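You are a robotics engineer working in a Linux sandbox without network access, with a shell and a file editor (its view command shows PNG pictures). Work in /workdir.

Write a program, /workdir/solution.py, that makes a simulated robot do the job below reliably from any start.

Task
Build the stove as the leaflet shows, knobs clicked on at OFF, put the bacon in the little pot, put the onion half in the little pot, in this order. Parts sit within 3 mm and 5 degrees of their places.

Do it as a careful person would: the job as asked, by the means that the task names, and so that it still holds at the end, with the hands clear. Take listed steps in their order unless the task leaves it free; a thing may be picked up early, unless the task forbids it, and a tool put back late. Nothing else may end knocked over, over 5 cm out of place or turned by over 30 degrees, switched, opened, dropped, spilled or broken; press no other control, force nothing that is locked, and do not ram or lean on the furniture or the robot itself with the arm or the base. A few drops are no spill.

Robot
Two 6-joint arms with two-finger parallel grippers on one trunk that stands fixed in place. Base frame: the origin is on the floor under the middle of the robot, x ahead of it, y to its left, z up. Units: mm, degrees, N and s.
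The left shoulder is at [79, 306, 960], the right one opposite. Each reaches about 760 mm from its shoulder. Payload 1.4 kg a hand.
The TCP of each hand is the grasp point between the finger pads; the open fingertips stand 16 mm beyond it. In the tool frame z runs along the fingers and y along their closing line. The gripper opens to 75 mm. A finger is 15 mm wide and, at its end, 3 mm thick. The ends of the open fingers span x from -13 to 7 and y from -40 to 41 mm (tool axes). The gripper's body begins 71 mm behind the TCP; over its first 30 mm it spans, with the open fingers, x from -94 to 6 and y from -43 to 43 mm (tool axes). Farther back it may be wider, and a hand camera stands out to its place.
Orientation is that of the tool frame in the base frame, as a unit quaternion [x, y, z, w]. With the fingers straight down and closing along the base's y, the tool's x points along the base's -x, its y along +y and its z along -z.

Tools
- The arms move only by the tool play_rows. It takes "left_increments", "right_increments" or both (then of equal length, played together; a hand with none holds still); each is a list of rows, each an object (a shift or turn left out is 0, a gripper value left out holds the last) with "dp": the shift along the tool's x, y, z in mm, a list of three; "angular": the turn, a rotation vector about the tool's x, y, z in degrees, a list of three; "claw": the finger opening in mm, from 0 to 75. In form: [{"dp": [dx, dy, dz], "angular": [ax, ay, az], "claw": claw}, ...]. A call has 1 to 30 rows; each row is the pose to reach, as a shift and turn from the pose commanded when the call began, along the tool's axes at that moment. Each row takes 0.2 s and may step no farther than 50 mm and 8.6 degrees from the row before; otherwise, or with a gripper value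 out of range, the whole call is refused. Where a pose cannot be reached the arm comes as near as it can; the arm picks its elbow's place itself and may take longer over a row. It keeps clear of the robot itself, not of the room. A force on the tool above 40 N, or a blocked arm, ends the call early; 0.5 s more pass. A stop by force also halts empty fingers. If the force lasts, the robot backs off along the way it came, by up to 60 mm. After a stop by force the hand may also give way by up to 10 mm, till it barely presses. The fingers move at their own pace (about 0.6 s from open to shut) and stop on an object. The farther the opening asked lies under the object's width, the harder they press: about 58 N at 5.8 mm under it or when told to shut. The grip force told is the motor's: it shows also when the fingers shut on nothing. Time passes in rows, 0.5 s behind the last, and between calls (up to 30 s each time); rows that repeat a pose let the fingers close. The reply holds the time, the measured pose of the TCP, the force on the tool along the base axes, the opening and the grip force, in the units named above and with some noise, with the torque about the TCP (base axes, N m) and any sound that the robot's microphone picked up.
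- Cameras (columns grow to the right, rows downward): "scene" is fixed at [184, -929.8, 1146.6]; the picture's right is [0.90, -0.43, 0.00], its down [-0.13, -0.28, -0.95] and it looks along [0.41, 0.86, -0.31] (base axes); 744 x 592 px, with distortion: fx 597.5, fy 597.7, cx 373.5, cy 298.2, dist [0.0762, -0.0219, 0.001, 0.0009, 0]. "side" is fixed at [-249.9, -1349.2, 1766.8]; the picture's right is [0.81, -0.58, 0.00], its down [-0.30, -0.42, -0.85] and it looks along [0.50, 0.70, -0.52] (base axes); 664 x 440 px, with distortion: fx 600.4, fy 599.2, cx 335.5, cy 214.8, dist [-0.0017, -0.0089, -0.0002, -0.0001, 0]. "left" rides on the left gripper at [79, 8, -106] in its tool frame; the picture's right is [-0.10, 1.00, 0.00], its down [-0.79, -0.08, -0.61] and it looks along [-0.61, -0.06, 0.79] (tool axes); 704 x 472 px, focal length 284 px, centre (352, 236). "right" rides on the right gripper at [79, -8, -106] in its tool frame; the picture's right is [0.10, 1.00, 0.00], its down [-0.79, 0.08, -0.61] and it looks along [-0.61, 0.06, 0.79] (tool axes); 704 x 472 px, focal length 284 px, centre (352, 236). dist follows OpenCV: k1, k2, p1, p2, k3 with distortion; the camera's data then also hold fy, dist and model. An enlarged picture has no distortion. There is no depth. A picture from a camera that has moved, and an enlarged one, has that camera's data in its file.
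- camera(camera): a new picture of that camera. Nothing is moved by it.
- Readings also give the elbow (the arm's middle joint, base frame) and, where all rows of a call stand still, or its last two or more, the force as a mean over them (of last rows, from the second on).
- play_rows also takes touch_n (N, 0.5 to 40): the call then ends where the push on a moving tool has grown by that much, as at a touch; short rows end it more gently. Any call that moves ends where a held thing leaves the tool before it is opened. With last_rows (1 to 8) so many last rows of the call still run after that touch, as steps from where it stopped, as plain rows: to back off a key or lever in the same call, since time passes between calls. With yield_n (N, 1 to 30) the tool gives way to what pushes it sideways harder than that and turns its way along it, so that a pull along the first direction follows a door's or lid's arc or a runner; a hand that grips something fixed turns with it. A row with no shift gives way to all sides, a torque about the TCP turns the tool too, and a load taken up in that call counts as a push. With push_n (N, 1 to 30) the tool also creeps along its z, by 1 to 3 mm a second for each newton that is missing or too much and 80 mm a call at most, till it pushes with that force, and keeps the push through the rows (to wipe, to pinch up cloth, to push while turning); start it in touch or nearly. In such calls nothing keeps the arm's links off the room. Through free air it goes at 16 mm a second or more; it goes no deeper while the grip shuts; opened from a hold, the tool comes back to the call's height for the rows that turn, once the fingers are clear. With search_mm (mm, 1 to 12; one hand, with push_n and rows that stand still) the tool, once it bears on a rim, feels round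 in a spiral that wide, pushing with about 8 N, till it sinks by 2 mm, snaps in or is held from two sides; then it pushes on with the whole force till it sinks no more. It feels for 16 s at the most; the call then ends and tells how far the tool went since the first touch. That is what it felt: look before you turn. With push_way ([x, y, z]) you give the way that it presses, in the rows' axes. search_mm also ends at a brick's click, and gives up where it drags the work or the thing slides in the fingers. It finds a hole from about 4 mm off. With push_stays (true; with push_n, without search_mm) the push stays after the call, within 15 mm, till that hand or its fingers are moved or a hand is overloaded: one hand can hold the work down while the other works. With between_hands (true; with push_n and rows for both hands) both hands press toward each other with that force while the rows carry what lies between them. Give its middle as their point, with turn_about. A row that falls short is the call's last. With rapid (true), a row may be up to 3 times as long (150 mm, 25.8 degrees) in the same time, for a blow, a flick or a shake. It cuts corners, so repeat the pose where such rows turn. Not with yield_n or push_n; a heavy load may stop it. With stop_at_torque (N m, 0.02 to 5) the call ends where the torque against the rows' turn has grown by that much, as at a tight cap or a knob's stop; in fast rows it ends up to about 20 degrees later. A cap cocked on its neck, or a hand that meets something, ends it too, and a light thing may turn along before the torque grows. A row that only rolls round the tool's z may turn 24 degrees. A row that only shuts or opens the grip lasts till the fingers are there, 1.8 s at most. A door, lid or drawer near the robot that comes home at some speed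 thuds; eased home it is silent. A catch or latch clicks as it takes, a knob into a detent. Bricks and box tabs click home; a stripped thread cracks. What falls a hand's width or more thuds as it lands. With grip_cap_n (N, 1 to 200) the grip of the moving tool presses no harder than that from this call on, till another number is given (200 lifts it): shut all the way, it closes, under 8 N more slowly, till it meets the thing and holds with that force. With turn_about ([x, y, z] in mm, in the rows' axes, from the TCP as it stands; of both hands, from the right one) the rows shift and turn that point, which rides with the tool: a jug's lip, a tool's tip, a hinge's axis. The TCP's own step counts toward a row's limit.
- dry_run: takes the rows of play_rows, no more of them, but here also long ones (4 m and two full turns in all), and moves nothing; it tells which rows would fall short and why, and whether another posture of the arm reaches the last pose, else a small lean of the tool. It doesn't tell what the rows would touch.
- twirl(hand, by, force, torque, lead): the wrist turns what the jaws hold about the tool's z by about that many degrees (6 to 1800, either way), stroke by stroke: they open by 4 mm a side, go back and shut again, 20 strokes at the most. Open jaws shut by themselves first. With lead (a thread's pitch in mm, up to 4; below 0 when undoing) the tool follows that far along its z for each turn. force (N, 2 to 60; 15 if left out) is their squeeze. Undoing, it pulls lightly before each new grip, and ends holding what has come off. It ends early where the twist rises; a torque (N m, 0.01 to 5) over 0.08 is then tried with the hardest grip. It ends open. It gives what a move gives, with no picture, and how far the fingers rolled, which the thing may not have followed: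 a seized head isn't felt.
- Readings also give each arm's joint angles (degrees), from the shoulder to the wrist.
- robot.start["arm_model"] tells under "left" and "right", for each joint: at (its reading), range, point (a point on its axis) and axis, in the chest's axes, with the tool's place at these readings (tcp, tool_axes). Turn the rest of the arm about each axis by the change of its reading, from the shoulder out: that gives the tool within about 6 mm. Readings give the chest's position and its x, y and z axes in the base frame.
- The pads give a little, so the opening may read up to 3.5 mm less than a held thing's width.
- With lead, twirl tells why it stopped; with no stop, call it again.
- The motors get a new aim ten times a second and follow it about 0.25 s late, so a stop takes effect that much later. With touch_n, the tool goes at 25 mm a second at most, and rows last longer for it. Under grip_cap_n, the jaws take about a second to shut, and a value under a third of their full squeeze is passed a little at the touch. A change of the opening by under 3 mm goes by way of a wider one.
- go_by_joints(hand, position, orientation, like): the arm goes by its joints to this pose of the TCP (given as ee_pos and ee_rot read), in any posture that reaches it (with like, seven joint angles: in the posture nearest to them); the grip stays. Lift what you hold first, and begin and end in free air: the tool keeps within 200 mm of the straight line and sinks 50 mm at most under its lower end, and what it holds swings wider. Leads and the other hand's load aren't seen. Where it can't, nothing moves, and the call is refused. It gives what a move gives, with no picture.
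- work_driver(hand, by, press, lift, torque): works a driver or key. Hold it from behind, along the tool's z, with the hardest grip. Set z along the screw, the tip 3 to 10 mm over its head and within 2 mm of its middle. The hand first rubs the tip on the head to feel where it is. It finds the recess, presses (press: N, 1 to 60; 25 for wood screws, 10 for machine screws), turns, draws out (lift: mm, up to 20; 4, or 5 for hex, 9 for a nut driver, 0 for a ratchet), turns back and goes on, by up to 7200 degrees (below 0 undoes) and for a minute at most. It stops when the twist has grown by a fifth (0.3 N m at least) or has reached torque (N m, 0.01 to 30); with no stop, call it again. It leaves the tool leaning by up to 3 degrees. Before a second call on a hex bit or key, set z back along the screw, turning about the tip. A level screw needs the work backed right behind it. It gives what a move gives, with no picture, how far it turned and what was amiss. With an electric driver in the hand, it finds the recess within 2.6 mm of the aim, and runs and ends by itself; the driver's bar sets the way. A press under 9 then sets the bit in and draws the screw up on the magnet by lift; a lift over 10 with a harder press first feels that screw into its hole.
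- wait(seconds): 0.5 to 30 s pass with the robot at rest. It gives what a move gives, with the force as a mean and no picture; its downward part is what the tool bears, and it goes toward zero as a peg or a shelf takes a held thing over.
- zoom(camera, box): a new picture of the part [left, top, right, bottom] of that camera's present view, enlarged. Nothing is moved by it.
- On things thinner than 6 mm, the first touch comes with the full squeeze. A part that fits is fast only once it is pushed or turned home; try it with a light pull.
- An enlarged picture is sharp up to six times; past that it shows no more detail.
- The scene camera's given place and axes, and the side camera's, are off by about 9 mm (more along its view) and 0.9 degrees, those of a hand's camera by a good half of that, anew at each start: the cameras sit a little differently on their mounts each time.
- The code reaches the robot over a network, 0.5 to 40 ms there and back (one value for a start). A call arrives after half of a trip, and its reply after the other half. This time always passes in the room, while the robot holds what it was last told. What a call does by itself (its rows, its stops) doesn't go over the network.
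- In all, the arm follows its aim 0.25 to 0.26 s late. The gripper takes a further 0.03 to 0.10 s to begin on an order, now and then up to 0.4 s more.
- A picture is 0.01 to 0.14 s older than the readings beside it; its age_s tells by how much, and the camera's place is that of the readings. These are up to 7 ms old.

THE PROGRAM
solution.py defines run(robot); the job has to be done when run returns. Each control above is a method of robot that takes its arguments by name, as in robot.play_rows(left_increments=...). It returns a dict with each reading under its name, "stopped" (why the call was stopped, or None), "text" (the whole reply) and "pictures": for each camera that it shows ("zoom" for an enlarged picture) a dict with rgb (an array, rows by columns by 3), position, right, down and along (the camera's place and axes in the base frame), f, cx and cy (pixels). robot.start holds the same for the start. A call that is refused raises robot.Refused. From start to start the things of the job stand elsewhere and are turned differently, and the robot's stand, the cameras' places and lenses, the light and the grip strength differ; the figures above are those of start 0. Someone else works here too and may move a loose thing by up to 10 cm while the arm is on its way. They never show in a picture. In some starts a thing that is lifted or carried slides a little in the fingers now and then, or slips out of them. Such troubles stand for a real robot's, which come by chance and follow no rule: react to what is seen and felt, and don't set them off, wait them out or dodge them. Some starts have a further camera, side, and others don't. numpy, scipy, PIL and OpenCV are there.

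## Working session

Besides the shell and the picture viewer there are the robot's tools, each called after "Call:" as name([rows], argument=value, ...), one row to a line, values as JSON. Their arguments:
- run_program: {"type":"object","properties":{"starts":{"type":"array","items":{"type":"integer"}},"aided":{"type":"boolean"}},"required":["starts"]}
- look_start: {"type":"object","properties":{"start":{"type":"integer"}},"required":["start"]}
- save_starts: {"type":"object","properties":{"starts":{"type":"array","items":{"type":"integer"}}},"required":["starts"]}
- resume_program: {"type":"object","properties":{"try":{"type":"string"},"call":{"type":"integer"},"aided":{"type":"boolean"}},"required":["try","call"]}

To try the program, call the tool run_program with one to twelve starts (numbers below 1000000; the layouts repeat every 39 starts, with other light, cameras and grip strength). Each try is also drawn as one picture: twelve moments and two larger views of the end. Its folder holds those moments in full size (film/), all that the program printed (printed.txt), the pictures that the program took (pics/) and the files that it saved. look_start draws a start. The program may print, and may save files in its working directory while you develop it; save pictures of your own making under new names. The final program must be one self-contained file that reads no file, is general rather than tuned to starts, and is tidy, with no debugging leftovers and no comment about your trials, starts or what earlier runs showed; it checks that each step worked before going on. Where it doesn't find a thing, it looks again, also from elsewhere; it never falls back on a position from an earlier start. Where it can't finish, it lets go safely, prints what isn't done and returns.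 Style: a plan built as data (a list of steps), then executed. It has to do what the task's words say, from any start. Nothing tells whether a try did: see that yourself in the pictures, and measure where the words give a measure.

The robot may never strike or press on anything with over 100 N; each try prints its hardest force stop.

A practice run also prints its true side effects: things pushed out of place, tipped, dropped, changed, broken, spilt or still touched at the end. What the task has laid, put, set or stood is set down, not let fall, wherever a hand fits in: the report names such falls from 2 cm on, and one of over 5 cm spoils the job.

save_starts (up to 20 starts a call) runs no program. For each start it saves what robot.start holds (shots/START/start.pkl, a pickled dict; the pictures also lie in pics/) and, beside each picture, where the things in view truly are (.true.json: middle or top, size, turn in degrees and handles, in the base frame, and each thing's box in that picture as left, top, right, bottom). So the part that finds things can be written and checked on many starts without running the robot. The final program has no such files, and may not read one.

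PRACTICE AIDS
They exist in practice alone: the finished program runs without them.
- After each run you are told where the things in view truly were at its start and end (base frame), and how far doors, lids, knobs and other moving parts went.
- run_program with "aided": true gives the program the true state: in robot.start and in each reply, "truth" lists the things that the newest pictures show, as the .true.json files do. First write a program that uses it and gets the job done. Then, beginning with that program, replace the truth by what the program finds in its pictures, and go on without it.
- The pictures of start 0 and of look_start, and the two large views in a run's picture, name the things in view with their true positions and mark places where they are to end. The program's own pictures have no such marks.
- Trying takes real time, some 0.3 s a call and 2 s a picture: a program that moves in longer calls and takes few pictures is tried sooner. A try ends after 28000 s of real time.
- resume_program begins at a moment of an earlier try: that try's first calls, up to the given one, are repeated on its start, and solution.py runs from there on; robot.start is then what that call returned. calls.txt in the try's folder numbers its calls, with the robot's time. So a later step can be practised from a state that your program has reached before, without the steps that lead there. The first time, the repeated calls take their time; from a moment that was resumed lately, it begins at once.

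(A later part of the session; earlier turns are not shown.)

```bash
cd /workdir; for r in 047_start351 047_start341; do echo == $r; awk '/STEP put the little pot/{f=1} /STEP put the bacon/{f=0} f' runs/$r/dbg.txt | grep -v "line up" | cut -c1-220 | head -90; done
```

```text
== 047_start351
STEP put the little pot on the right support 721.96
 leg little pot right 26.24 tilt 44.00 final False [-6.43 66.47 53.33 17.13 72.43 -3.32] [ 20.44  60.08  63.73  31.34 126.99  51.85]
   inspect #63 little pot 0.65 247 [-0.36 -2.88  5.12 -0.44  0.43  0.21] lean 10.00 z 751.35
 leg little pot right 23.80 tilt 44.00 final False [-6.58 66.53 51.76 19.21 72.53 -3.96] [ 20.44  60.08  63.73  31.34 126.99  51.85]
   take miss [ 1.12 -0.14 -0.73  0.12 -0.27  0.07]
   gripped 5.40 3.50 58.20 [ 1.4  -1.88 -2.   -0.29 -0.16 -0.38]
   kept/slid 0.59 198.62 0.59 200.87 1.02
   in hand #64 little pot 0.59 198 [-1.38  1.13  4.57 -2.5  -0.28 -1.33] lean 1.23 z 761.91
   stove 0.56 159.29 [ 0.74 -2.09  0.4   0.64 -0.09 -0.04]
   lowered [ 2.92  1.19  4.59  0.87 -0.99  0.2 ] (-2.20 -1.00 -1.60)
   lowered [ 2.73  1.09  4.45  0.86 -0.96  0.19] (-1.30 -0.80 -0.30)
STEP put the little pot on the right support 756.52
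 leg little pot right 12.20 tilt 53.00 final True [  8.28  35.61 117.98 -21.77  65.1  -20.32] [28.25 60.78 46.14 21.06 79.23 -7.97]
   inspect #65 little pot 0.63 207 [ 1.2   0.17  4.65 -0.23  0.49 -1.07] lean 0.54 z 751.64
 leg little pot right 9.68 tilt 53.00 final True [  8.62  35.01 117.66 -21.26  66.16 -19.3 ] [28.25 60.78 46.14 21.06 79.23 -7.97]
   take miss [ 1.89 -0.55 -0.58  0.23 -0.08  0.05]
   gripped 5.30 3.50 58.10 [ 2.28 -0.25 -0.57  0.19 -0.22  0.02]
   kept/slid 0.44 174.39 0.47 175.61 1.18
   in hand #66 little pot 0.44 174 [-0.59  0.55  4.93 -3.   -2.03  0.4 ] lean 2.59 z 851.52
TROUBLE the little pot does not show in the hand as it was taken
   lowered [ 1.84 -0.05  2.61 -0.01 -0.3  -0.1 ] (-2.00 0.30 -4.60)
   lowered [ 1.61 -0.18  1.81 -0.08 -0.23 -0.05] (-4.40 0.70 0.10)
STEP put the little pot on the right support 785.75
 leg little pot right 24.25 tilt 53.00 final True [  3.98  35.64 113.27  -9.97  52.28 -35.5 ] [ 24.91  60.44  46.01  25.23  65.03 -20.22]
   inspect #67 little pot 0.69 212 [-2.25  2.79 -4.   -0.29  1.26 -0.58] lean 0.54 z 752.23
 leg little pot right 23.10 tilt 53.00 final True [  4.55  36.03 113.26 -10.23  52.99 -34.38] [ 24.91  60.44  46.01  25.23  65.03 -20.22]
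   take miss [ 0.39  0.74  2.01 -0.04 -0.06 -0.09]
   gripped 4.90 3.50 57.90 [ 0.89  0.65  1.41 -0.07 -0.1  -0.29]
   kept/slid 0.30 178.03 0.57 176.80 6.48
   in hand #68 little pot 0.57 176 [ 1.7   4.75  5.07 -4.17 -0.92  2.36] lean 5.19 z 851.32
   stove 0.60 950.48 [-2.18 -1.59 -2.56 -0.14  0.43 -0.03]
   lowered [ 1.77  0.82  3.76  0.58 -0.18 -0.06] (-3.20 -1.00 -6.30)
   lowered [ 1.06  1.24 -0.27  0.43  0.11 -0.  ] (-4.10 -3.30 -6.90)
   kept/slid 0.53 177.76 0.54 180.08 1.07
   in hand #69 little pot 0.53 177 [ 0.41 -0.19 -0.06  0.5   0.1   0.69] lean 1.00 z 861.06
   stove 0.61 993.54 [-2.09 -1.57 -2.13 -0.21  0.49 -0.01]
   lowered [-0.65 -0.13  0.45 -0.2  -0.11 -0.19] (1.80 1.10 -4.80)
   kept/slid 0.54 177.73 0.53 177.76 0.99
   in hand #70 little pot 0.54 177 [ 0.29  0.19  0.21 -0.1   0.08  0.22] lean 0.82 z 861.52
   stove 0.60 1006.94 [-2.57 -0.64 -1.83 -0.11  0.35 -0.01]
   lowered [-0.81  0.19  0.23 -0.16  0.14 -0.23] (1.30 -0.20 -4.50)
   stove 0.59 1541.56 [-0.28 -1.21  1.24  0.05 -0.17 -0.13]
   check #71 little pot 0.68 296 [ 1.02 -1.18  0.59 -0.31 -0.15 -2.72] lean 0.35 z 843.59
      TRUE little pot [ 1.96 -1.91] z 870.00 yaw -2.00 tilt 0
   stove 0.56 1507.56 [-0.2  -0.18  1.46  0.24 -0.23 -0.05]
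   check #72 little pot 0.69 281 [ 1.21  0.26 -0.32 -0.1   0.13 -2.29] lean 0.16 z 841.84
      TRUE little pot [ 1.96 -1.91] z 870.00 yaw -2.00 tilt 0
   stove 0.58 1217.45 [-0.23 -0.11  2.58  0.04 -0.25 -0.02]
   check #73 little pot 0.62 279 [ 0.93 -1.18  0.39 -0.41 -0.18 -2.64] lean 0.45 z 842.41
      TRUE little pot [ 1.96 -1.91] z 870.00 yaw -2.00 tilt 0
TROUBLE the little pot does not sit right
STEP put the little pot on the right support 850.08
 leg little pot right 30.75 tilt 53.00 final True [ 25.53  60.3   47.05  23.97  67.32 -18.06] [ 25.    60.73  46.45  24.61  64.93 -20.34]
   inspect #74 little pot 0.61 193 [ 0.03 -0.47 -0.59 -0.03  0.21 -0.  ] lean 0.66 z 841.81
 leg little pot right 28.30 tilt 53.00 final True [ 25.49  59.57  48.89  22.42  67.29 -18.1 ] [ 25.    60.73  46.45  24.61  64.93 -20.34]
   take miss [-0.18 -1.65 -2.05  0.01  0.03 -0.18]
   gripped 5.60 3.50 58.40 [ 0.66 -1.47 -3.46  0.02 -0.13 -0.12]
   kept/slid 0.50 169.63 0.52 167.00 1.06
   in hand #75 little pot 0.50 169 [-0.89  1.94  0.89  0.63 -3.61  2.21] lean 3.36 z 861.05
   stove 0.59 1028.21 [-2.3  -0.49 -2.21 -0.17  0.34 -0.02]
   lowered [-0.68  2.84  3.91  0.88 -0.73  0.44] (-8.40 -3.30 -8.00)
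   lowered [-1.21  1.63  2.47  0.89 -0.76  0.37] (0.30 0.60 -1.80)
   kept/slid 0.50 169.55 0.51 165.37 0.99
   in hand #76 little pot 0.50 169 [ 0.46  0.3   0.    0.11 -0.01  0.67] lean 1.44 z 862.71
   stove 0.60 1029.24 [-1.35 -1.2  -1.83 -0.12  0.23 -0.11]
   lowered [ 0.85  0.02  4.07  0.31 -1.06 -0.36] (2.30 1.20 -4.70)
   lowered [ 1.66  0.36  3.64  0.35 -1.14 -0.36] (-3.20 -1.50 -6.60)
   kept/slid 0.50 168.91 0.53 170.20 1.12
   in hand #77 little pot 0.50 168 [ 0.15 -0.06  0.23 -0.17  0.12 -0.13] lean 1.96 z 862.74
   stove 0.59 1075.72 [-0.78 -0.41 -1.76 -0.08  0.25 -0.06]
   lowered [ 0.45  1.58  3.81  0.69 -0.63  0.02] (3.20 1.70 -3.30)
   lowered [ 1.38  2.03  3.41  0.69 -0.6   0.  ] (-8.60 -3.20 -6.30)
   stove 0.59 1564.08 [ 0.25 -0.13  1.54  0.08 -0.16 -0.  ]
   check #78 little pot 0.68 295 [-1.43 -1.87  0.35 -0.44 -0.12 -2.16] lean 0.46 z 842.27
      TRUE little pot [-1.07 -2.81] z 870.00 yaw -2.00 tilt 0
   stove 0.56 1506.41 [ 0.1   0.21  1.35  0.2  -0.17 -0.01]
   check #79 little pot 0.70 283 [ -1.22  -0.53  -0.36   0.16   0.24 178.03] lean 0.19 z 841.19
      TRUE little pot [-1.07 -2.81] z 870.00 yaw -2.00 tilt 0
   stove 0.58 1200.00 [ 1.15  0.25  2.67  0.08 -0.3  -0.1 ]
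   check #80 little pot 0.62 278 [-1.74 -2.1   0.18 -0.46 -0.16 -2.14] lean 0.49 z 841.71
      TRUE little pot [-1.07 -2.81] z 870.00 yaw -2.00 tilt 0
TROUBLE the little pot does not sit right
STEP put the little pot on the right support 953.03
 leg little pot right 30.61 tilt 53.00 final True [ 25.69  60.38  47.13  23.96  67.   -18.32] [ 25.01  60.73  46.67  24.41  64.91 -20.39]
   inspect #81 little pot 0.62 198 [-0.19 -0.58 -0.35 -0.14  0.16 -0.  ] lean 0.69 z 841.36
 leg little pot right 28.05 tilt 53.00 final True [ 25.66  59.5   49.22  22.28  67.01 -18.38] [ 25.01  60.73  46.67  24.41  64.91 -20.39]
   take miss [-0.18  0.37 -2.8   0.01  0.3  -0.1 ]
   take miss [ 0.83  0.55  6.07  0.31 -0.5  -0.19]
   gripped 4.00 3.50 58.20 [ 1.14  0.04  5.96  0.19 -0.56 -0.35]
   kept/slid 0.38 144.99 0.50 190.05 2.51
== 047_start341
STEP put the little pot on the right support 623.53
 leg little pot right 10.23 tilt 50.00 final True [ -2.8   52.57  82.67   4.41  58.11 -31.07] [28.49 59.82 48.38 23.19 81.29 -6.7 ]
   inspect #60 little pot 0.62 210 [ 1.13  0.17 -3.32 -0.49  0.95 -0.  ] lean 0.60 z 750.92
 leg little pot right 8.24 tilt 50.00 final True [ -2.68  53.38  81.63   5.08  58.38 -31.16] [28.49 59.82 48.38 23.19 81.29 -6.7 ]
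   take miss [ 1.87  2.94 -1.86  0.41  0.35  0.34]
   take miss [-0.39  1.17 -2.64 -0.06  1.35 -0.14]
   take miss [-0.9   0.72 -2.41 -0.18  1.68 -0.26]
   gripped 6.60 3.50 54.90 [-0.18 -0.38 -1.43 -0.63  1.56 -0.59]
   kept/slid 0.34 158.35 0.65 164.54 4.49
   in hand #61 little pot 0.65 164 [-3.39  1.31  8.17 -4.22 -5.86  0.2 ] lean 6.82 z 861.30
   stove 0.51 1010.43 [ 0.05 -4.9  -1.02 -0.28  0.22 -0.44]
   lowered [-0.22 -0.03  0.93  1.57 -2.28  0.18] (-1.40 -0.80 -4.50)
   stove 0.51 1461.33 [ 0.18 -0.22  1.16 -0.23 -0.48 -0.1 ]
   check #62 little pot 0.62 303 [-1.16 -4.62  0.1  -0.53 -0.09 -0.92] lean 0.54 z 843.85
      TRUE little pot [-1. -5.] z 870.00 yaw -1.00 tilt 0
   stove 0.55 1495.41 [ 1.97  0.23  1.42 -0.07 -0.69 -0.1 ]
   check #63 little pot 0.65 273 [ -1.15  -3.85  -0.27   0.61   0.58 179.57] lean 0.54 z 843.42
      TRUE little pot [-1. -5.] z 870.00 yaw -1.00 tilt 0
TROUBLE the little pot does not sit right
STEP put the little pot on the right support 676.37
 leg little pot right 7.65 tilt 53.00 final True [28.59 55.99 57.96 14.47 81.03 -5.48] [28.3  57.07 56.01 15.33 80.78 -6.34]
   inspect #64 little pot 0.60 199 [ 0.57 -0.07  1.38 -0.36  0.14  0.  ] lean 0.51 z 844.80
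 leg little pot right 5.34 tilt 53.00 final True [28.73 55.95 57.88 14.51 81.46 -5.81] [28.3  57.07 56.01 15.33 80.78 -6.34]
   take miss [ 0.38 -1.39 -0.74 -0.05  0.22 -0.34]
   gripped 6.20 3.50 55.50 [ 0.64 -1.05 -0.8  -0.23  0.04 -0.74]
   kept/slid 0.53 159.04 0.50 155.77 0.88
   in hand #65 little pot 0.53 159 [-3.4  -0.6   5.1  -1.13 -5.56 -1.35] lean 4.17 z 856.58
   stove 0.48 1050.82 [-1.51 -2.26 -1.08 -0.16  0.29 -0.16]
   lowered [-0.22 -0.18  2.68  0.65 -0.09 -0.19] (-4.80 -3.80 -3.90)
   lowered [ 0.94  0.63  2.65  0.78 -0.26 -0.15] (-6.70 -3.30 -4.90)
   stove 0.49 1599.01 [ 0.66  0.06  1.37 -0.17 -0.41 -0.09]
   check #66 little pot 0.62 300 [-2.55  3.36  0.05 -0.57 -0.05 -0.25] lean 0.57 z 843.51
      TRUE little pot [-3.  3.] z 870.00 yaw 0.00 tilt 0
   stove 0.54 1541.51 [ 1.74  0.6   1.04 -0.01 -0.54 -0.09]
   check #67 little pot 0.66 264 [-2.55  4.4  -0.45 -0.38  0.35  0.23] lean 0.51 z 843.06
      TRUE little pot [-3.  3.] z 870.00 yaw 0.00 tilt 0
TROUBLE the little pot does not sit right
STEP put the little pot on the right support 744.06
 leg little pot right 7.92 tilt 53.00 final True [28.13 58.42 53.49 16.65 80.18 -6.25] [28.24 57.16 55.92 15.34 80.74 -6.43]
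   inspect #68 little pot 0.61 203 [ 0.7  -0.1   1.71 -0.32  0.18  0.  ] lean 0.56 z 844.77
 leg little pot right 5.64 tilt 53.00 final True [28.25 58.37 53.35 16.72 80.56 -6.57] [28.24 57.16 55.92 15.34 80.74 -6.43]
   take miss [-0.02 -0.15 -1.01 -0.09  0.02  0.07]
   gripped 5.80 3.50 54.70 [ 0.58 -0.29 -1.15 -0.18 -0.2  -0.08]
   kept/slid 0.51 157.14 0.51 155.98 0.99
   in hand #69 little pot 0.51 157 [-4.43 -0.58  5.7  -1.43 -5.94 -2.22] lean 4.18 z 849.81
   stove 0.50 1094.65 [-2.21 -2.21 -2.28 -0.38  0.28 -0.32]
   lowered [ 2.69  1.96  3.09  0.83 -0.74 -0.04] (-4.40 -1.80 -4.20)
   lowered [ 2.87  2.05  2.85  0.85 -0.78 -0.04] (-9.90 -5.90 -6.20)
   kept/slid 0.49 157.12 0.49 157.49 1.01
   in hand #70 little pot 0.49 157 [-0.11 -0.11  0.28 -0.24 -0.01 -0.1 ] lean 1.50 z 866.91
   stove 0.52 1038.34 [-1.35 -1.25 -2.15 -0.21  0.22 -0.25]
   lowered [-0.18 -0.08  3.79  0.4  -0.12  0.07] (-0.70 0.10 -2.40)
   lowered [ 1.36  0.61  3.27  0.46 -0.34  0.12] (-8.30 -3.30 -5.20)
   kept/slid 0.49 162.40 0.51 161.44 1.05
   in hand #71 little pot 0.49 162 [ 0.76  0.03  1.2  -0.68  0.42 -0.14] lean 0.56 z 865.08
   stove 0.51 1067.25 [-0.64 -1.83 -1.73 -0.15  0.28 -0.09]
   lowered [ 2.68  1.12  0.96  0.83 -0.65 -0.32] (-5.70 -2.80 -4.50)
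   stove 0.49 1572.57 [ 0.82  0.31  1.17 -0.08 -0.47 -0.1 ]
   check #72 little pot 0.61 298 [-1.36  4.26 -0.06 -0.55  0.09 -0.71] lean 0.55 z 843.16
      TRUE little pot [-1.  3.] z 870.00 yaw -1.00 tilt 0
   stove 0.54 1551.84 [ 1.33  0.67  1.07 -0.05 -0.5  -0.03]
   check #73 little pot 0.66 261 [ -1.15   4.87  -0.42   0.47   0.6  179.48] lean 0.49 z 842.84
      TRUE little pot [-1.  3.] z 870.00 yaw -1.00 tilt 0
   stove 0.48 1120.78 [ 0.44 -0.55  3.8  -0.17 -0.59  0.12]
   check #74 little pot 0.36 275 [-2.    3.86 -1.04 -0.59 -0.18 -1.56] lean 0.62 z 842.32
      TRUE little pot [-1.  3.] z 870.00 yaw -1.00 tilt 0
TROUBLE the little pot does not sit right
STEP put the little pot on the right support 830.64
 leg little pot right 7.90 tilt 53.00 final True [28.11 58.53 53.49 16.55 80.78 -5.89] [28.21 57.17 56.12 15.19 80.71 -6.51]
   inspect #75 little pot 0.58 200 [ 1.08 -0.11  1.95 -0.24  0.15  0.  ] lean 0.53 z 844.80
 leg little pot right 5.64 tilt 53.00 final True [28.19 58.56 53.18 16.69 81.12 -6.2 ] [28.21 57.17 56.12 15.19 80.71 -6.51]
   take miss [-0.89 -2.11 -6.09 -0.69  0.55 -0.24]
   take miss [-0.24 -0.02 -3.14 -0.12  0.17  0.18]
   take miss [-0.2   0.01 -2.72 -0.11  0.14  0.18]
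   gripped 5.80 3.50 55.10 [-0.03 -0.22  1.74 -0.05 -0.12  0.1 ]
   kept/slid 0.46 158.62 0.47 154.55 1.06
   in hand #76 little pot 0.46 158 [-6.62 -0.38  2.45  0.01 -6.03 -2.1 ] lean 4.60 z 861.35
   stove 0.49 1040.87 [-1.16 -1.46 -0.91  0.01  0.32 -0.01]
   lowered [ 4.27  2.79  5.78  0.73 -0.81 -0.17] (-9.70 -6.10 -5.10)
   lowered [ 9.06  5.18  4.04  1.17 -1.79 -0.09] (3.10 2.60 -0.10)
   kept/slid 0.46 156.65 0.44 156.16 0.90
   in hand #77 little pot 0.46 156 [ 0.09  0.35  0.08 -0.32 -0.04  0.35] lean 2.46 z 856.72
   stove 0.49 1044.15 [-0.7  -1.73 -1.41  0.04  0.41  0.1 ]
   lowered [ 2.32  0.5   5.84  0.34 -0.91  0.17] (-10.50 -5.00 -4.50)
   lowered [ 4.2   1.03  4.86  0.43 -1.25  0.13] (0.20 0.00 -1.00)
   stove 0.48 1572.73 [ 0.82 -0.1   1.03 -0.2  -0.35 -0.04]
   check #78 little pot 0.62 300 [ 2.12  0.66 -0.16 -0.6   0.03  0.66] lean 0.60 z 843.19
      TRUE little pot [2. 0.] z 870.00 yaw 1.00 tilt 0
   stove 0.56 1521.28 [ 1.1   0.86  0.83  0.02 -0.33 -0.  ]
   check #79 little pot 0.70 269 [ 2.34  1.25 -0.43 -0.46  0.42  1.13] lean 0.62 z 842.97
```

```bash
cd /workdir; sed -n 1,60p src/25_things.py; sed -n 108,128p src/25_things.py; python dev/t_potdeep2.py '047_*' v 2>&1 | tail -50
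```

```text
# ---------------------------------------------------------------- the things of the job

# What the hand has to keep clear of: a rounded rectangle (or only its wall), solid from its top downward.
Block = namedtuple("Block", "frame top half radius wall", defaults=((0.0, 0.0), 0.0, 0.0))

# A way to hold a part: at which azimuths, how wide it is there, how high the fingertips stand on it (the best
# height first), and where the pads lie along and across the tool's azimuth. On a curved wall they have to lie
# farther along it for each degree of tilt beyond EVEN_TILT, by an amount for each of the heights.
Way = namedtuple("Way", "azimuths width tips outward aside per_tilt", defaults=(0.0, 0.0, (0.0, 0.0)))

# All tool poses round a part and their costs, by azimuth and variant, with each variant's width.
Holds = namedtuple("Holds", "poses costs widths")

# A kind of part. Its frame lies in the middle of its underside, and it looks the same after a turn by
# period (0 if round). Its weight and the squeeze that it bears are in N.
Kind = namedtuple("Kind", "name shape blocks radius height period weight squeeze holds colours")

HOME = np.eye(4)
AZIMUTHS, ALL_ROUND = range(0, 360, 5), range(0, 360, 10)
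TILTS, EVEN_TILT = (-45, -36, -27, -19, -10, 0, 8, 16, 22, 28, 33, 37, 41, 44, 47, 50, 53), 21
STOVE_HEIGHT, STOVE_HALF = 52.0, (165.0, 105.0)
BURNERS, STEMS = ((-82.0, 28.0), (82.0, 28.0)), ((-45.0, -76.0), (45.0, -76.0))
BOARD_HALF, BOARD_HEIGHT, BOARD_WALL = (160.0, 130.0), 9.0, (10.0, 39.0)
POT_FLOOR, POT_FLOOR_RADIUS = 4.0, 55.8
FIRM, GENTLE = 200, 14


def holds(*ways, tilts=TILTS):
    poses, costs, widths = [], [], []
    for way, tilt in itertools.product(ways, tilts):
        for rank, tip in enumerate(way.tips):
            axes = pointing(0, tilt)
            height = tip + 5.5 * math.cos(math.radians(tilt)) + 6.0 * abs(math.sin(math.radians(tilt)))
            outward = way.outward + way.per_tilt[rank] * (tilt - EVEN_TILT)
            tool = pose(axes, [outward, way.aside, height] - 10.5 * axes[:, 2])
            poses.append([pose(rot_z(azimuth)) @ tool for azimuth in AZIMUTHS])
            costs.append(np.where(np.isin(AZIMUTHS, way.azimuths), 2.0 * rank + ((tilt - 10) / 22) ** 2, np.inf))
            widths.append(way.width)
    return Holds(np.swapaxes(poses, 0, 1), np.transpose(costs), np.array(widths))


def circle(radius, height, count=12):
    angles = (np.arange(count) + 0.5) * 2 * math.pi / count
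    return np.c_[radius * np.cos(angles), radius * np.sin(angles), np.full(count, height)]


def rectangle(x, y, height):
    """Points along the sides of a rectangle of these half lengths."""
    marks = np.linspace(-0.85, 0.85, 5)
    return np.array([(a * x, b * y, height) for k in marks for end in (-1, 1) for a, b in ((k, end), (end, k))])


def stove_shape():
    shape = Shape(5).box((-165, 165), (-104.8, 104.8), (-45, 0), radius=4, crease=0, foot=False)
    for x, y in BURNERS:
        shape.lathe([(0, 0, -1), (54.9, 0, 0.5), (54.9, 3.6, 0.3), (53.1, 4.9, 0), (0, 4.9, -1)], (x, y, 0), 3)
        shape.lathe([(0, 4.9, -1), (9.9, 4.9, 0), (9.9, 17, 0.5), (7.2, 19.2, 1), (0, 19.2, -1)], (x, y, 0), 1.5)
    for x, y in STEMS:
        shape.lathe([(0, 0, -1), (7.9, 0, 1), (7.9, 3, 1), (2.9, 3, -1), (2.9, 14.9, 0), (2, 16, 0), (0, 16, -1)],
                    (x, y, 0), 1.5)
    blocks.append(Block(HOME, 7, radius=59.1, wall=3.4))
    return Kind("pan support", shape, blocks, 62.5, 50, 90, 2.0, FIRM,
                holds(Way(diagonals, 6.4, (31,), outward=-53), Way(diagonals, 6.4, (31,), outward=50)),
                [(circle(59, 4, 24), "black brown"), (circle(74, 4), "not black"), (circle(42, 4), "not black")])


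def pot_kind():
    shape = Shape(2).lathe([(0, 0, -1), (53.2, 0, 0), (60, 12.6, 0), (60.2, 53.2, -1), (61.2, 53.7, 0), (61.2, 55.7, 0),
                            (60.2, 56.2, 0), (58.4, 55.2, 1.5), (56.7, 4, -1), (0, 4, -1)], spacing=4)
    blocks = [Block(HOME, 58, radius=59, wall=4.5), Block(HOME, POT_FLOOR, radius=59)]
    for angle in (0, 180):
        shape.box((58.6, 77.8), (-17.5, 17.5), (42.6, 50.5), frame=pose(rot_z(angle)), radius=2, crease=0)
        blocks.append(Block(pose(rot_z(angle)) @ shift(69), 50.5, (9, 17.4)))
    off_handles = [azimuth for azimuth in AZIMUTHS if abs(wrap(azimuth, 180)) <= 50]
    by_wall = [Way(off_handles, 3.5, (29, 39), 0.0, aside, (0.39, 0.17)) for aside in (-59.3, 59.3)]
    return Kind("little pot", shape, blocks, 61, 56, 180, 5.5, FIRM, holds(*by_wall, tilts=TILTS[4:]),
                [(circle(46, 54), "cream board grey"), (circle(59, 25, 24), "red")])


def bacon_kind(lying):
    """The piece of bacon, lying as this rotation turns it."""
tip 39 26 d0 d1 change width rx ry rz lean score
[[ 5.02  5.46 -2.31  4.   -0.63 -8.37 -3.5   0.94  0.38]
 [10.41 11.86 -1.25  4.8  -0.16 -6.13 -2.56  2.04  0.44]
 [21.8  21.92  0.1   5.2   2.43 -1.71  0.78  3.21  0.56]
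 [24.2  24.81  2.82  5.8   3.86  0.4   2.23  5.64  0.66]
 [27.39 26.98  3.32  6.1   5.5   0.73  2.88  6.95  0.69]]
   tilt 0 20 2 ahead/aside/yaw mean [1.69 0.28 0.  ] sd [0.42 0.63 0.  ] rms 1.87 max 2.29
   tilt 20 39 4 ahead/aside/yaw mean [ 0.74 -1.03  0.5 ] sd [0.55 1.17 1.8 ] rms 1.81 max 2.75
   tilt 39 46 2 ahead/aside/yaw mean [-0.46 -1.02 -1.5 ] sd [0.31 0.38 0.5 ] rms 1.22 max 1.41
   tilt 46 60 12 ahead/aside/yaw mean [-0.64 -1.26  0.17] sd [2.82 2.96 1.99] rms 4.33 max 9.22
047_start339 47 39 r t36 -1 w 5.4 [ 2.83 -0.45  0.91] [ 1.4  -0.78] -0.0
047_start341 61 39 r t48 -1 w 5.8 [ 4.22 -5.86 -0.2 ] [-3.25 -3.93] 1.0
047_start341 65 39 r t51 -1 w 5.5 [ 1.13 -5.56  1.35] [ 4.22 -0.44] -0.0
047_start341 69 39 r t51 -1 w 5.4 [ 1.43 -5.94  2.22] [2.96 1.11] 1.0
047_start341 76 39 r t51 -1 w 5.8 [-0.01 -6.03  2.1 ] [-1.27  1.54] -1.0
047_start341 87 39 r t52 -1 w 5.2 [ 1.04 -1.82 -2.76] [-0.9   0.44] -5.0
047_start341 92 39 r t52 -1 w 5.2 [ 1.34 -1.61 -2.07] [-1.33 -2.69] 2.0
047_start351 68 39 r t52 -1 w 4.9 [ 4.17 -0.92 -2.36] [-2.71 -0.4 ] 2.0
047_start351 75 39 r t52 -1 w 5.5 [-0.63 -3.61 -2.21] [-0.74 -2.91] 2.0
047_start351 84 39 r t52 -1 w 5.0 [ 2.88 -2.05 -0.5 ] [-2.28 -4.71] 2.0
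047_start351 88 39 r t52 -1 w 4.8 [-0.31 -2.25 -3.5 ] [3.81 3.47] -0.0
047_start355 53 39 l t32 1 w 5.1 [3.48 0.01 2.24] [-0.11 -1.41] 3.0
047_start355 58 39 l t31 1 w 5.1 [ 2.36 -0.11  0.5 ] [0.76 0.65] 1.0
047_start356 48 39 l t49 -1 w 5.2 [ 2.51 -3.84  0.83] [-0.64  0.77] -2.0
047_start357 54 39 r t47 -1 w 4.8 [ 5.5  -7.14  2.76] [-5.58 -7.34] -0.0
047_start357 60 39 l t40 1 w 5.0 [ 2.64 -0.54  0.29] [-0.77 -0.64] -2.0
047_start365 49 39 r t40 -1 w 4.9 [ 2.6  -0.04 -0.83] [-0.15 -1.41] -1.0
047_start392 63 39 l t36 -1 w 4.8 [ 1.59 -1.6   0.84] [ 0.93 -2.59] -2.0
047_start392 67 39 l t1 1 w 5.9 [2.52 0.73 0.94] [2.1  0.91] 0.0
047_start392 73 39 l t0 -1 w 5.5 [1.95 0.34 0.89] [ 1.27 -0.36] -0.0
```

```bash
cd /workdir; cat src/80_actions.py
```

```text
# ---------------------------------------------------------------- doing the work

# Stances of a hand: azimuth (outward) and distance from its shoulder, height, tilt and twist.
PARKED = (35, 250, 1000, 0, 0)
LOOKOUTS = ((12, 225, 1000, -8, 0), (12, 380, 1020, 3, 0), (-35, 400, 1020, 5, 0), (-35, 235, 1000, -8, 0))
MORE_LOOKOUTS = ((28, 300, 990, -5, -25), (-10, 310, 960, -5, 0), (-55, 330, 980, 0, 20))
FAST, STEADY, SLOW = 45, 18, 7
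TRIES = 9

# Blur makes a part look smaller, and so farther away: by this share of its distance for each mm that a pixel spans.
SEEMING_DEPTH = 0.0055

# The pot is measured mostly by its rim, which looks so many mm nearer and higher than it is.
POT_SEEMS_NEARER, POT_SEEMS_HIGHER = 1.65, 2.0

# The wrist gives way as a part touches down: tilts of the hand, and how far (mm) the part ends ahead of its aim.
OVERSHOOT, POT_OVERSHOOT = ((25, 50), (0.0, 1.1)), ((0, 32, 45), (0.3, 1.1, 0.0))

# Where a part is aimed, outward and sideways of its place, each time that it has not found its guide.
PROBES = ((0, 0, 0), (0, 0, 0), (-1.6, 0, 0), (1.8, 0, 0), (0, 1.8, 0), (0, -1.8, 0), (-3.0, 0, 0))


class Builder:
    """Looks at the table and moves the parts, one arm at a time."""

    def __init__(self, robot):
        self.calibration = Calibration()
        self.arms = [Arm(robot, hand, self.calibration) for hand in SIDES]
        self.scene = Scene(self.calibration)
        self.working, self.aim, self.last_seen, self.stove_lost = self.arms[0], None, None, False
        self.ruled_out, self.given_up, self.begun, self.troubled = [], [], None, False

    # -- moving

    def travel(self, arm, goal, **options):
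        """Lift the hand, take it over whatever stands in its way, and bring it down to a pose."""
        self.use(arm)
        start, points, routes = arm.tool, hand_points(OPEN), []
        if arm.held:
            underside = np.vstack([circle(arm.held.kind.radius, 0, 24), circle(arm.held.kind.radius / 2, 0)])
            points = np.vstack([points, np.c_[carry(arm.grip, underside), np.zeros(len(underside))]])
        blocks = self.scene.blocks(arm.held)
        for height in max(start[2, 3] + 15, goal[2, 3]) + np.arange(0, 200, 15):
            up, down = arm.straight(start, 0, height - start[2, 3]), arm.straight(goal, height - goal[2, 3], 0)
            across = np.array([arm.pose_of(joints) for joints in np.linspace(up[-1], down[0], 30)])
            crowded = ((25 - gaps(blocks, across, points, enough=25.0).min(1)) ** 2).sum()
            routes.append((crowded + height / 3, up, down))
            if crowded < 5:
                break
        _, up, down = min(routes, key=lambda route: route[0])
        arm.trim = np.zeros(6)
        arm.glide((up[1:], STEADY), (down[:1], FAST), (down[1:], STEADY), **options)

    def stand(self, arm, azimuth, distance, height, *more):
        """Take the open hand to a stance, or as much higher as it takes to keep clear."""
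        if not self.scene.boards:
            self.use(arm)
            return arm.glide(([arm.stance(azimuth, distance, height, *more)], FAST), rest=2)
        tools = np.array([arm.pose_of(arm.stance(azimuth, distance, height + up, *more)) for up in range(0, 106, 15)])
        free = gaps(self.scene.blocks(), tools, hand_points(OPEN), enough=20.0).min(0)
        return self.travel(arm, tools[np.argmax(free)], rest=2, claw=OPEN)

    def use(self, arm):
        """Make room for this arm by parking the other one."""
        if self.working is not arm:
            self.stand(self.working, *PARKED)
        self.working = arm

    # -- looking

    def look_round(self, arm, stances):
        views = []
        for stance in stances:
            self.stand(arm, *stance)
            views.append(arm.look())
        return views

    def look_down(self, arm, point, height, short=15, tilt=5, twist=0, size=None):
        """A view from a hand at that height above a point, and short of it."""
        way = (point - shoulder(arm.side))[:2]
        azimuth, distance = arm.side * heading(way) - twist / 5, max(length(way) - short, 235)
        self.stand(arm, azimuth, distance, point[2] + height, tilt, twist, point)
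        return arm.look(point, size)

    def sight_stove(self, view):
        """Correct the calibration by the stove as the view shows it; give the fit."""
        fit = fit_stove(self.scene, view)
        debug_note("   stove", fit.score, fit.count, difference(fit.frame, self.scene.stove))  #DBG
        if fit.score > GOOD_FIT:
            self.calibration.absorb(view, fit)
        return fit

    def track_stove(self, view):
        """Sight the stove while at work on it. If it is in plain view but does not fit, it has been moved."""
        fit = self.sight_stove(view)
        if fit.count > 250 and fit.score < NO_FIT:
            self.stove_lost = True
            raise Trouble("the stove is not where it was")

    def regain_stove(self):
        """Look for the stove round its last place."""
        self.calibration.put_stove(self.scene.stove)
        self.calibrate(self.working, [])
        if self.calibration.covariance[0, 0] > 50 ** 2:
            self.use(next(arm for arm in self.arms if arm is not self.working))
            raise Trouble("the stove does not show")
        self.stove_lost = False

    def discover_stove(self, arm):
        """Look round for the stove, wherever it stands; give the views."""
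        views, found = [], []
        for stances in (LOOKOUTS, MORE_LOOKOUTS):
            views += self.look_round(arm, stances)
            found += [(find_stove(view), view) for view in views[len(found):]]
            fit, view = max(found, key=lambda pair: (pair[0].score - 0.3) * pair[0].count)
            if fit.score > GOOD_FIT and fit.count > 300:
                self.calibration.put_stove(fit.frame)
                self.calibration.absorb(view, fit)
                return views
        raise Trouble(f"the {arm.hand} camera does not show the stove")

    def calibrate(self, arm, views):
        """Look at the stove from three sides, and take in the other views of it as well; give all views."""
        close = []
        for how in ((190, 60, 10, 0), (140, 70, 10, 35), (140, 120, 25, -35)):
            close.append(self.look_down(arm, self.scene.stove[:3, 3], *how))
            self.sight_stove(close[-1])
        for view in views:
            self.calibration.moved(arm.side, math.inf)
            self.sight_stove(arm.place(view))
        return views + close

    def survey(self):
        """Find the stove, the boards and the parts."""
        for arm in self.arms:
            arm.anchor(arm.stance(*PARKED))
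        self.scene.loose = []
        left, right = self.arms
        views = self.calibrate(left, self.discover_stove(left))
        views += self.calibrate(right, self.look_round(right, LOOKOUTS))
        boards = []
        for arm in self.arms:
            fit = find_board(self.scene, [view.arm.place(view) for view in views], arm.side)
            if fit.score < POOR_FIT:
                views += self.look_round(arm, MORE_LOOKOUTS)
                fit = find_board(self.scene, views, arm.side)
            boards.append(fit.frame)
            debug_note("board", fit.score, fit.frame[:3, 3] - self.scene.stove[:3, 3])  #DBG
        self.scene.boards = boards
        self.take_stock(views)
        self.search(MORE_LOOKOUTS)
        debug_note("survey", self.calibration.state[:4], [(t.kind.name, t.frame[:3, 3]) for t in self.scene.loose])  #DBG
        return True

    def examine(self, kinds, place):
        """Go and look whether a part of these kinds lies at a place; give the score and the part."""
        arm = min(self.arms, key=lambda arm: length(place - shoulder(arm.side)) - 60 * (arm is self.working))
        view = self.look_down(arm, place, 115, size=2 * kinds[0].radius + 80)
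        score, thing = identify(self.scene, [view], kinds, place, closely=True)
        debug_fit("examine", view, thing.kind, Fit(thing.frame, score, 0, None), pose(None, place), [])  #DBG
        return score * (length((thing.frame[:3, 3] - place)[:2]) < 32), thing

    def take_stock(self, views):
        """Search the views for all parts whose places are not known, and look closely at what is in doubt."""
        def times_in(records, thing):
            return sum(name == thing.kind.name and length(there - thing.frame[:3, 3]) < 25 for name, there in records)

        def worth(candidate):
            match, score, thing = candidate
            return match + 2 * score - 0.45 * times_in(self.given_up, thing) - 9 * times_in(self.ruled_out, thing)

        scene = self.scene
        for kinds, _ in PARTS:
            name = kinds[0].name
            for candidate in sorted(find_parts(scene, views, kinds) if scene.lacking(name) else (), key=worth)[::-1]:
                match, score, thing = candidate
                place = thing.frame[:3, 3]
                if not scene.lacking(name) or scene.taken(thing.kind, thing.frame) or worth(candidate) < 0.8:
                    continue
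                if score < (GOOD_FIT if match > 0.7 else GOOD_FIT + 0.1):
                    score, thing = self.examine(kinds, place)
                if score > GOOD_FIT and not scene.taken(thing.kind, thing.frame):
                    scene.loose.append(thing)
                else:
                    self.ruled_out.append((name, place))

    def search(self, *rounds):
        """While parts are lacking, look for them: where one was last seen, then from the rounds of stances."""
        place, self.last_seen = self.last_seen, None
        if place is not None and self.scene.lacking():
            self.take_stock([self.look_down(self.working, place, 190, short) for short in (70, -30)])
        for stances, arm in itertools.product(rounds, sorted(self.arms, key=lambda arm: arm is not self.working)):
            if self.scene.lacking():
                self.take_stock(self.look_round(arm, stances))
        self.ruled_out = []

    def forget(self, thing):
        """Count a part as lacking, to be looked for round its last place."""
        self.scene.loose.remove(thing)
        self.given_up.append((thing.kind.name, thing.frame[:3, 3]))
        self.last_seen, self.aim = self.scene.grounded(thing.frame[None, :2, 3])[0], None

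    def inspect(self, arm, thing):
        """Measure a loose part from close by."""
        kind, scene, place = thing.kind, self.scene, thing.frame[:3, 3]
        view = arm.look(carry(thing.frame, UP * kind.height / 2), 2 * kind.radius + 60)
        others = [(STOVE, scene.stove), *scene.bodies(thing)]
        fit = fit_part(scene, [view], kind, [thing.frame, *scene.rests(kind, place, yaw_of(thing.frame))], 12, others)
        if fit.score < GOOD_FIT + 0.15:
            free = fit_near(view, kind, thing.frame, spread(4, 5), others, [thing.frame], 25)
            turned = fit_any_turn(scene, [view], kind, place, 25, others)
            fit = fit_askew(view, kind, best_fit([fit, turned, free._replace(score=free.score - 0.06)]), others)
        for other in ways_of_lying(kind):
            if other is not thing.kind and fit.score < GOOD_FIT + 0.15:
                turned = fit_askew(view, other, fit_any_turn(scene, [view], other, place, 25, others), others)
                kind, fit = (other, turned) if turned.score > fit.score + 0.03 else (kind, fit)
        if kind is POT:
            fit = fit_handles([view], fit, others, thing.frame)
        debug_fit("inspect", view, kind, fit, thing.frame, others)  #DBG
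        if fit.score < GOOD_FIT:
            self.forget(thing)
            raise Trouble(f"the {kind.name} is not where it was")
        thing.kind, thing.frame = kind, levelled(fit.frame) if lean_of(fit.frame) < 2 else fit.frame

    def measure_grip(self, view):
        """Find how the held part sits in the hand."""
        arm = view.arm
        fit = fit_in_hand(view, arm.held.kind, arm.tool, arm.grip)
        debug_fit("in hand", view, arm.held.kind, fit, arm.tool @ arm.grip, [], arm.tool)  #DBG
        if fit.score < GOOD_FIT:
            raise Trouble(f"the {arm.held.kind.name} does not show in the hand as it was taken")
        arm.grip = inverse(arm.tool) @ fit.frame

    def measure_seat(self, view, thing, landing):
        """Measure a part that should sit at landing; give how far it is off, or None if it does not show there."""
        kind, scene = thing.kind, self.scene
        place, others = scene.stove @ landing, [(STOVE, scene.stove), *scene.bodies(thing)]
        tries = [place @ pose(rot_z(yaw)) for yaw in ((0, -8, 8) if kind.period else (0,))]
        fit = fit_near(view, kind, place, spread(2.5, (3, 3, 4)), others, tries, 15)
        if kind is POT:
            fit = fit_handles([view], fit, others)
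        debug_fit("check", view, kind, fit, place, others, scene.stove)  #DBG
        if fit.score < GOOD_FIT:
            return None
        sight = fit.frame[:3, 3] - view.frame[:3, 3]
        error = sight * length(sight) / view.f * SEEMING_DEPTH
        if kind is POT:
            level, sunk = sight * [1, 1, 0], place[2, 3] + POT_SEEMS_HIGHER - fit.frame[2, 3]
            error = level * sunk / -sight[2] - POT_SEEMS_NEARER * unit(level)
        thing.frame = shift(*-error) @ fit.frame
        off = difference(inverse(scene.stove) @ thing.frame, landing)
        return np.r_[off[:5], wrap(off[5], kind.period) if kind.period else 0.0]

    # -- handling

    def approach(self, things, step):
        """Bring a hand over the part that is easiest to take to its place, and plan its carry from a close look."""
        seen = None
        for inertia in (3, 3, 7, 12, 18):
            legs = [(leg_for(self.scene, self.arms, thing, step, inertia), thing) for thing in things]
            leg, thing = min(legs, key=lambda pair: pair[0].cost)
            debug_note(" leg", thing.kind.name, leg.arm.hand, leg.cost, "tilt", 180 - lean_of(leg.hold), "final", leg.final, leg.arm.joints_for(thing.frame @ leg.hold), leg.arm.joints_for(self.scene.stove @ leg.landing @ leg.hold))  #DBG
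            if leg.cost > UNSAFE_COST:
                self.forget(thing)
                raise Trouble(f"the {thing.kind.name} cannot be carried to its place from where it seems to be")
            things, self.aim = [thing], thing.frame @ leg.hold
            hover = shift(z=HOVER) @ self.aim
            off = difference(hover, leg.arm.tool)
            if seen is leg.arm and length(off[:3]) < 25 and length(off[3:]) < 25:
                return thing, leg
            roomy = gaps(ROBOT_BLOCKS, hover[None], hand_points(OPEN)).min() > 8
            self.travel(leg.arm, hover, claw=OPEN if roomy else leg.width + 2 * FINGER_GAP)
            self.inspect(leg.arm, thing)
            seen = leg.arm
        raise Trouble(f"no hold on the {thing.kind.name} was found")

    def take(self, thing, leg):
        """Close the fingers on a part. A flat one is taken as deep as can be, as little of it meets the pads."""
        arm, kind, tool = leg.arm, thing.kind, thing.frame @ leg.hold
        claw, leeway = opening(self.scene.blocks(thing), tool, leg.width), 2.8 if kind is POT else 1.4
        tool = shift(z=-1.0 if kind.height < 20 else 0.0) @ tool
        way = arm.straight(tool, 30, 0, way_in(tool))
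        arm.glide((way[:1], STEADY), (way[1:], SLOW), claw=claw, grip_cap_n=FIRM)
        for corrections in range(3):
            miss = difference(arm.tool, tool)
            debug_note("   take miss", miss)  #DBG
            if length(miss[:2]) < leeway + 0.4 and abs(miss[2] - 0.2) < leeway or miss[2] > 6 and corrections:
                break
            arm.correct(arm.aimed(np.zeros(3), tool[:3, 3]))
        miss = difference(arm.tool, tool)
        if max(length(miss[:2]), abs(miss[2])) > leeway + 3.4:
            raise Trouble(f"the fingers did not get round the {kind.name}")
        arm.play([arm.order], claw=0, grip_cap_n=kind.squeeze)
        debug_note("   gripped", arm.width, leg.width, arm.reply[arm.hand + "_finger_force"], difference(arm.tool, tool))  #DBG
        if not 0.78 * leg.width < arm.width < leg.width + 4.5:
            raise Trouble(f"the fingers did not close on the {kind.name}")
        arm.held, arm.grip, arm.heard = thing, inverse(arm.tool) @ thing.frame, ""
        arm.grip[1, 3] = inverse(leg.hold)[1, 3]

    def lower(self, arm, landing, entry):
        """Line the held part up over its guide and let it down; give how far it stays off its landing."""
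        aim, shoulder_only = max(entry - 2.5, 0), np.eye(6)[1]
        first = arm.nearly(shift(z=aim) @ landing @ inverse(arm.grip))
        rise = shoulder_only / jacobian(arm.side, first, landing[:3, 3])[2, 1]
        arm.glide(([first + rise * (entry - aim + 7 if entry else 12)], SLOW))
        for _ in range(4):
            first = arm.aimed(arm.grip[:3, 3], landing[:3, 3] + aim * UP)
            debug_note("   line up", first - arm.joints)  #DBG
            if np.abs(first - arm.joints)[3:].max() < 0.2:
                break
            arm.correct(np.where(shoulder_only, arm.joints, first))
        first = np.where(shoulder_only, first, arm.joints)
        if not entry:
            arm.correct(first + 6 * rise)
        depths, near = ((aim + 2, aim + 6), 1.2) if entry else ((1, 4), 1.8)
        if arm.held.kind.name in FOOD:
            depths, near = ((aim - 3, aim + 1, aim + 5), 2.5) if entry else (depths, 5.0)
        misses = []
        for depth in depths:
            way = arm.straight(arm.pose_of(first), 0, -depth) if aim > 5 else [first, first - rise * depth]
            arm.glide((way[-1:] if misses else way, 0.6 * SLOW))
            misses.append(difference(arm.tool @ arm.grip, landing))
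            debug_note("   lowered", misses[-1], arm.reply[arm.hand + "_wrist_force"])  #DBG
            if misses[-1][2] < near:
                break
        return np.r_[misses[0][:2], misses[-1][2]]

    def press(self, arm):
        """Push the held knob down, harder and harder, till it clicks."""
        seated = arm.joints
        for push in (6, 9, 11):
            if "snap" not in arm.heard:
                arm.follow([seated], push=push)
                debug_note("   push", push, difference(arm.tool, arm.pose_of(seated)), arm.reply[arm.hand + "_wrist_force"])  #DBG
        if "snap" not in arm.heard:
            raise Trouble("the knob did not click")

    def target_of(self, leg):
        """The pose at which the held part is aimed, against its overshoot.

        The pot is also aimed against what it was off after the same hold before.
        """
        thing, landing = leg.arm.held, eased_landing(self.scene, leg)
        tool = landing @ inverse(leg.arm.grip)
        tilt, ahead = -math.degrees(math.asin(tool[2, 0])), unit((tool[:3, 2] - tool[:3, 0]) * [1, 1, 0])
        if thing.kind is not POT or not leg.final:
            return shift(*-ahead * np.interp(tilt, *OVERSHOOT)) @ landing
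        before = [off for hand, off in thing.misses if length(difference(hand, tool)[3:]) < 14 and length(off) < 6]
        return shift(*-ahead * np.interp(tilt, *POT_OVERSHOOT) - 0.6 * sum(before)) @ landing

    def set_down(self, leg):
        """Carry the held part to its landing and let it go there, at last where it has gone down farthest."""
        arm, scene, kind = leg.arm, self.scene, leg.arm.held.kind
        self.aim = scene.stove @ leg.landing @ leg.hold
        self.travel(arm, scene.stove @ leg.landing @ shift(z=leg.entry + 22) @ inverse(arm.grip))
        miss, outward = np.zeros(3), rot_z(heading(self.aim[:3, 3] - shoulder(arm.side)))
        tried = []
        for probe in (*PROBES[:None if leg.entry else 2], None):
            view = arm.look()
            self.measure_grip(view)
            self.track_stove(view)
            aside = outward @ (probe or min(tried)[1]) - 0.6 * miss * [1, 1, 0]
            miss = self.lower(arm, shift(*aside) @ self.target_of(leg), leg.entry)
            on_guide = miss[2] > max(3.0, leg.entry / 2) and leg.entry > 0
            off_centre = length((aside + miss)[:2]) > 1.3 and kind is POT and leg.final
            if miss[2] < 7 and not (probe and (on_guide or off_centre)):
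                break
            tried.append((miss[2], probe))
            arm.glide((arm.straight(arm.tool, 0, leg.entry + 22 - miss[2]), STEADY))
        else:
            raise Trouble(f"the {kind.name} does not go down on its place")
        if kind is KNOB and leg.final:
            self.press(arm)
        self.let_go(arm, leg.entry)

    def let_go(self, arm, entry=0.0):
        """Relax the arm, open the fingers and draw them back."""
        thing, arm.held, arm.trim = arm.held, None, np.zeros(6)
        arm.follow([arm.joints], rest=0)
        thing.frame, thing.let_go_by = arm.tool @ arm.grip, arm.tool
        arm.play([arm.order], claw=opening(self.scene.blocks(thing), arm.tool, arm.width + 1.5))
        arm.glide((arm.straight(arm.tool, 0, 20), SLOW), (arm.straight(arm.tool, 35, entry + HOVER), STEADY))

    def check(self, arm, thing, landing, leeway=None):
        """Look at a part on the stove, from up to three sides; if it sits as it should, count it as built in.

        At first only a very good seat will do, since the measuring has its errors too.
        """
        scene, kind, offs = self.scene, thing.kind, []
        leeway = leeway or min((1.8 if kind is POT else 2.2) + 0.2 * len(thing.misses), 2.7)
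        for twist in (0, 35, -35):
            if twist or kind is POT:
                view = self.look_down(arm, (scene.stove @ landing)[:3, 3], 140, 40, 5, twist, 300)
            else:
                view = arm.look()
            self.track_stove(view)
            if (off := self.measure_seat(view, thing, landing)) is not None:
                offs.append(off)
                off = np.mean(offs[-2:], 0)
                aside = max(length(off[:2]), abs(off[5]) / 1.6)
                misfit = max(aside / leeway, abs(off[2]) / 2.7, length(off[3:5]) / 3.5)
                if kind is KNOB or misfit < (0.7 if len(offs) == 1 and twist >= 0 else 1):
                    return scene.build_in(thing, nudged(landing, off * [1, 1, 0, 0, 0, 1]))
                if len(offs) > 1 and misfit > 1.5:
                    break
        thing.misses.append((thing.let_go_by, (thing.frame - scene.stove @ landing)[:3, 3] * [1, 1, 0]))
        raise Trouble(f"the {kind.name} does not sit right")

    def check_food(self, arm, thing, landing):
        """Look into the pot for a piece of food. If it does not show there, it may show nowhere else either."""
        scene, kinds = self.scene, ways_of_lying(thing.kind)
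        for twist in (0, 35, -35):
            view = self.look_down(arm, (scene.stove @ landing)[:3, 3], 140, 0, 5, twist, 300)
            self.sight_stove(view)
            place = scene.grounded((scene.stove @ landing)[None, :2, 3])[0]
            score, seen = identify(scene, [view], kinds, place, True, thing)
            debug_fit("check", view, seen.kind, Fit(seen.frame, score, 0, None), scene.stove @ landing, [])  #DBG
            if score > POOR_FIT and length((seen.frame - scene.stove @ scene.pot.frame)[:2, 3]) < POT_FLOOR_RADIUS:
                thing.kind = seen.kind
                return scene.build_in(thing, inverse(scene.stove) @ seen.frame)
        self.forget(thing)
        self.search(LOOKOUTS)
        if not scene.lacking(thing.kind.name):
            raise Trouble(f"the {thing.kind.name} lies outside the pot")
        return scene.built.append(Thing(thing.kind, landing))

    def check_again(self, step):
        """Look whether the part of an earlier step still sits right; if not, it counts as loose again."""
        thing = next(thing for thing in self.scene.built if thing.kind.name == step.name)
        seats = [step.seat @ pose(rot_z(yaw)) for yaw in range(0, 360, thing.kind.period)]
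        landing = min(seats, key=lambda seat: length(difference(seat, thing.frame)))
        self.scene.built.remove(thing)
        self.scene.loose.append(Thing(thing.kind, self.scene.stove @ thing.frame))
        self.check(self.working, self.scene.loose[-1], landing, 2.75)

    def put_back(self, arm):
        """Set the held part down where it was taken."""
        arm.glide((arm.straight(arm.tool, 0, 15), SLOW))
        self.travel(arm, shift(z=25) @ arm.held.frame @ inverse(arm.grip))
        self.lower(arm, arm.held.frame, 0.0)
        self.let_go(arm)

    def recover(self):
        """After trouble: put back what the hand still holds, draw the hand back and give it a fresh order."""
        arm = self.working
        if self.aim is not None:
            arm.shunned.append(self.aim)
        self.aim, arm.trim = None, np.zeros(6)
        for _ in range(3):
            try:
                if arm.held and arm.width >= 2:
                    self.put_back(arm)
            except Trouble as trouble:
                print(trouble)
        if arm.held:
            arm.held.frame = arm.tool @ arm.grip
            self.forget(arm.held)
        arm.held, arm.trim = None, np.zeros(6)
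        arm.play([arm.order], claw=min(arm.width + 10, OPEN))
        arm.glide((arm.straight(arm.tool, 0, 45), STEADY))
        arm.anchor(arm.motors)

    def persist(self, action, *arguments):
        """Repeat an action till it tells whether it has worked, and recover from each trouble on the way."""
        for _ in range(TRIES):
            try:
                if self.troubled:
                    self.recover()
                    self.troubled = False
                if (outcome := action(*arguments)) is not None:
                    return outcome
            except Trouble as trouble:
                print(trouble)
                debug_note("TROUBLE", trouble)  #DBG
                self.troubled = True
        return False

    def work_on(self, step):
        """Take a step of the plan one carry further; tell whether it is done, or None while it goes on."""
        scene = self.scene
        debug_note("STEP", step.words, time.time() - DBG["t0"])  #DBG
        if step.again and any(thing.kind.name == step.name for thing in scene.built):
            self.check_again(step)
            return True
        if self.stove_lost:
            self.regain_stove()
        if self.last_seen is not None or not any(loose.kind.name == step.name for loose in scene.loose):
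            self.search(LOOKOUTS, MORE_LOOKOUTS)
        things = [loose for loose in scene.loose if loose.kind.name == step.name]
        if not things:
            return False
        begun = [loose for loose in things if loose is self.begun or loose.frame[2, 3] > scene.table + 40]
        thing, leg = self.approach(begun or things, step)
        self.begun = thing
        self.take(thing, leg)
        self.set_down(leg)
        if leg.final:
            self.aim = None
            leg.arm.play([leg.arm.order], claw=OPEN)
            (self.check_food if step.seat is None else self.check)(leg.arm, thing, leg.landing)
            return True
        thing.frame = pose(rot_z(yaw_of(thing.frame)), scene.grounded(thing.frame[None, :2, 3])[0])
        return None

    def retire(self):
        """Park the working arm."""
        self.use(None)
        return True
```

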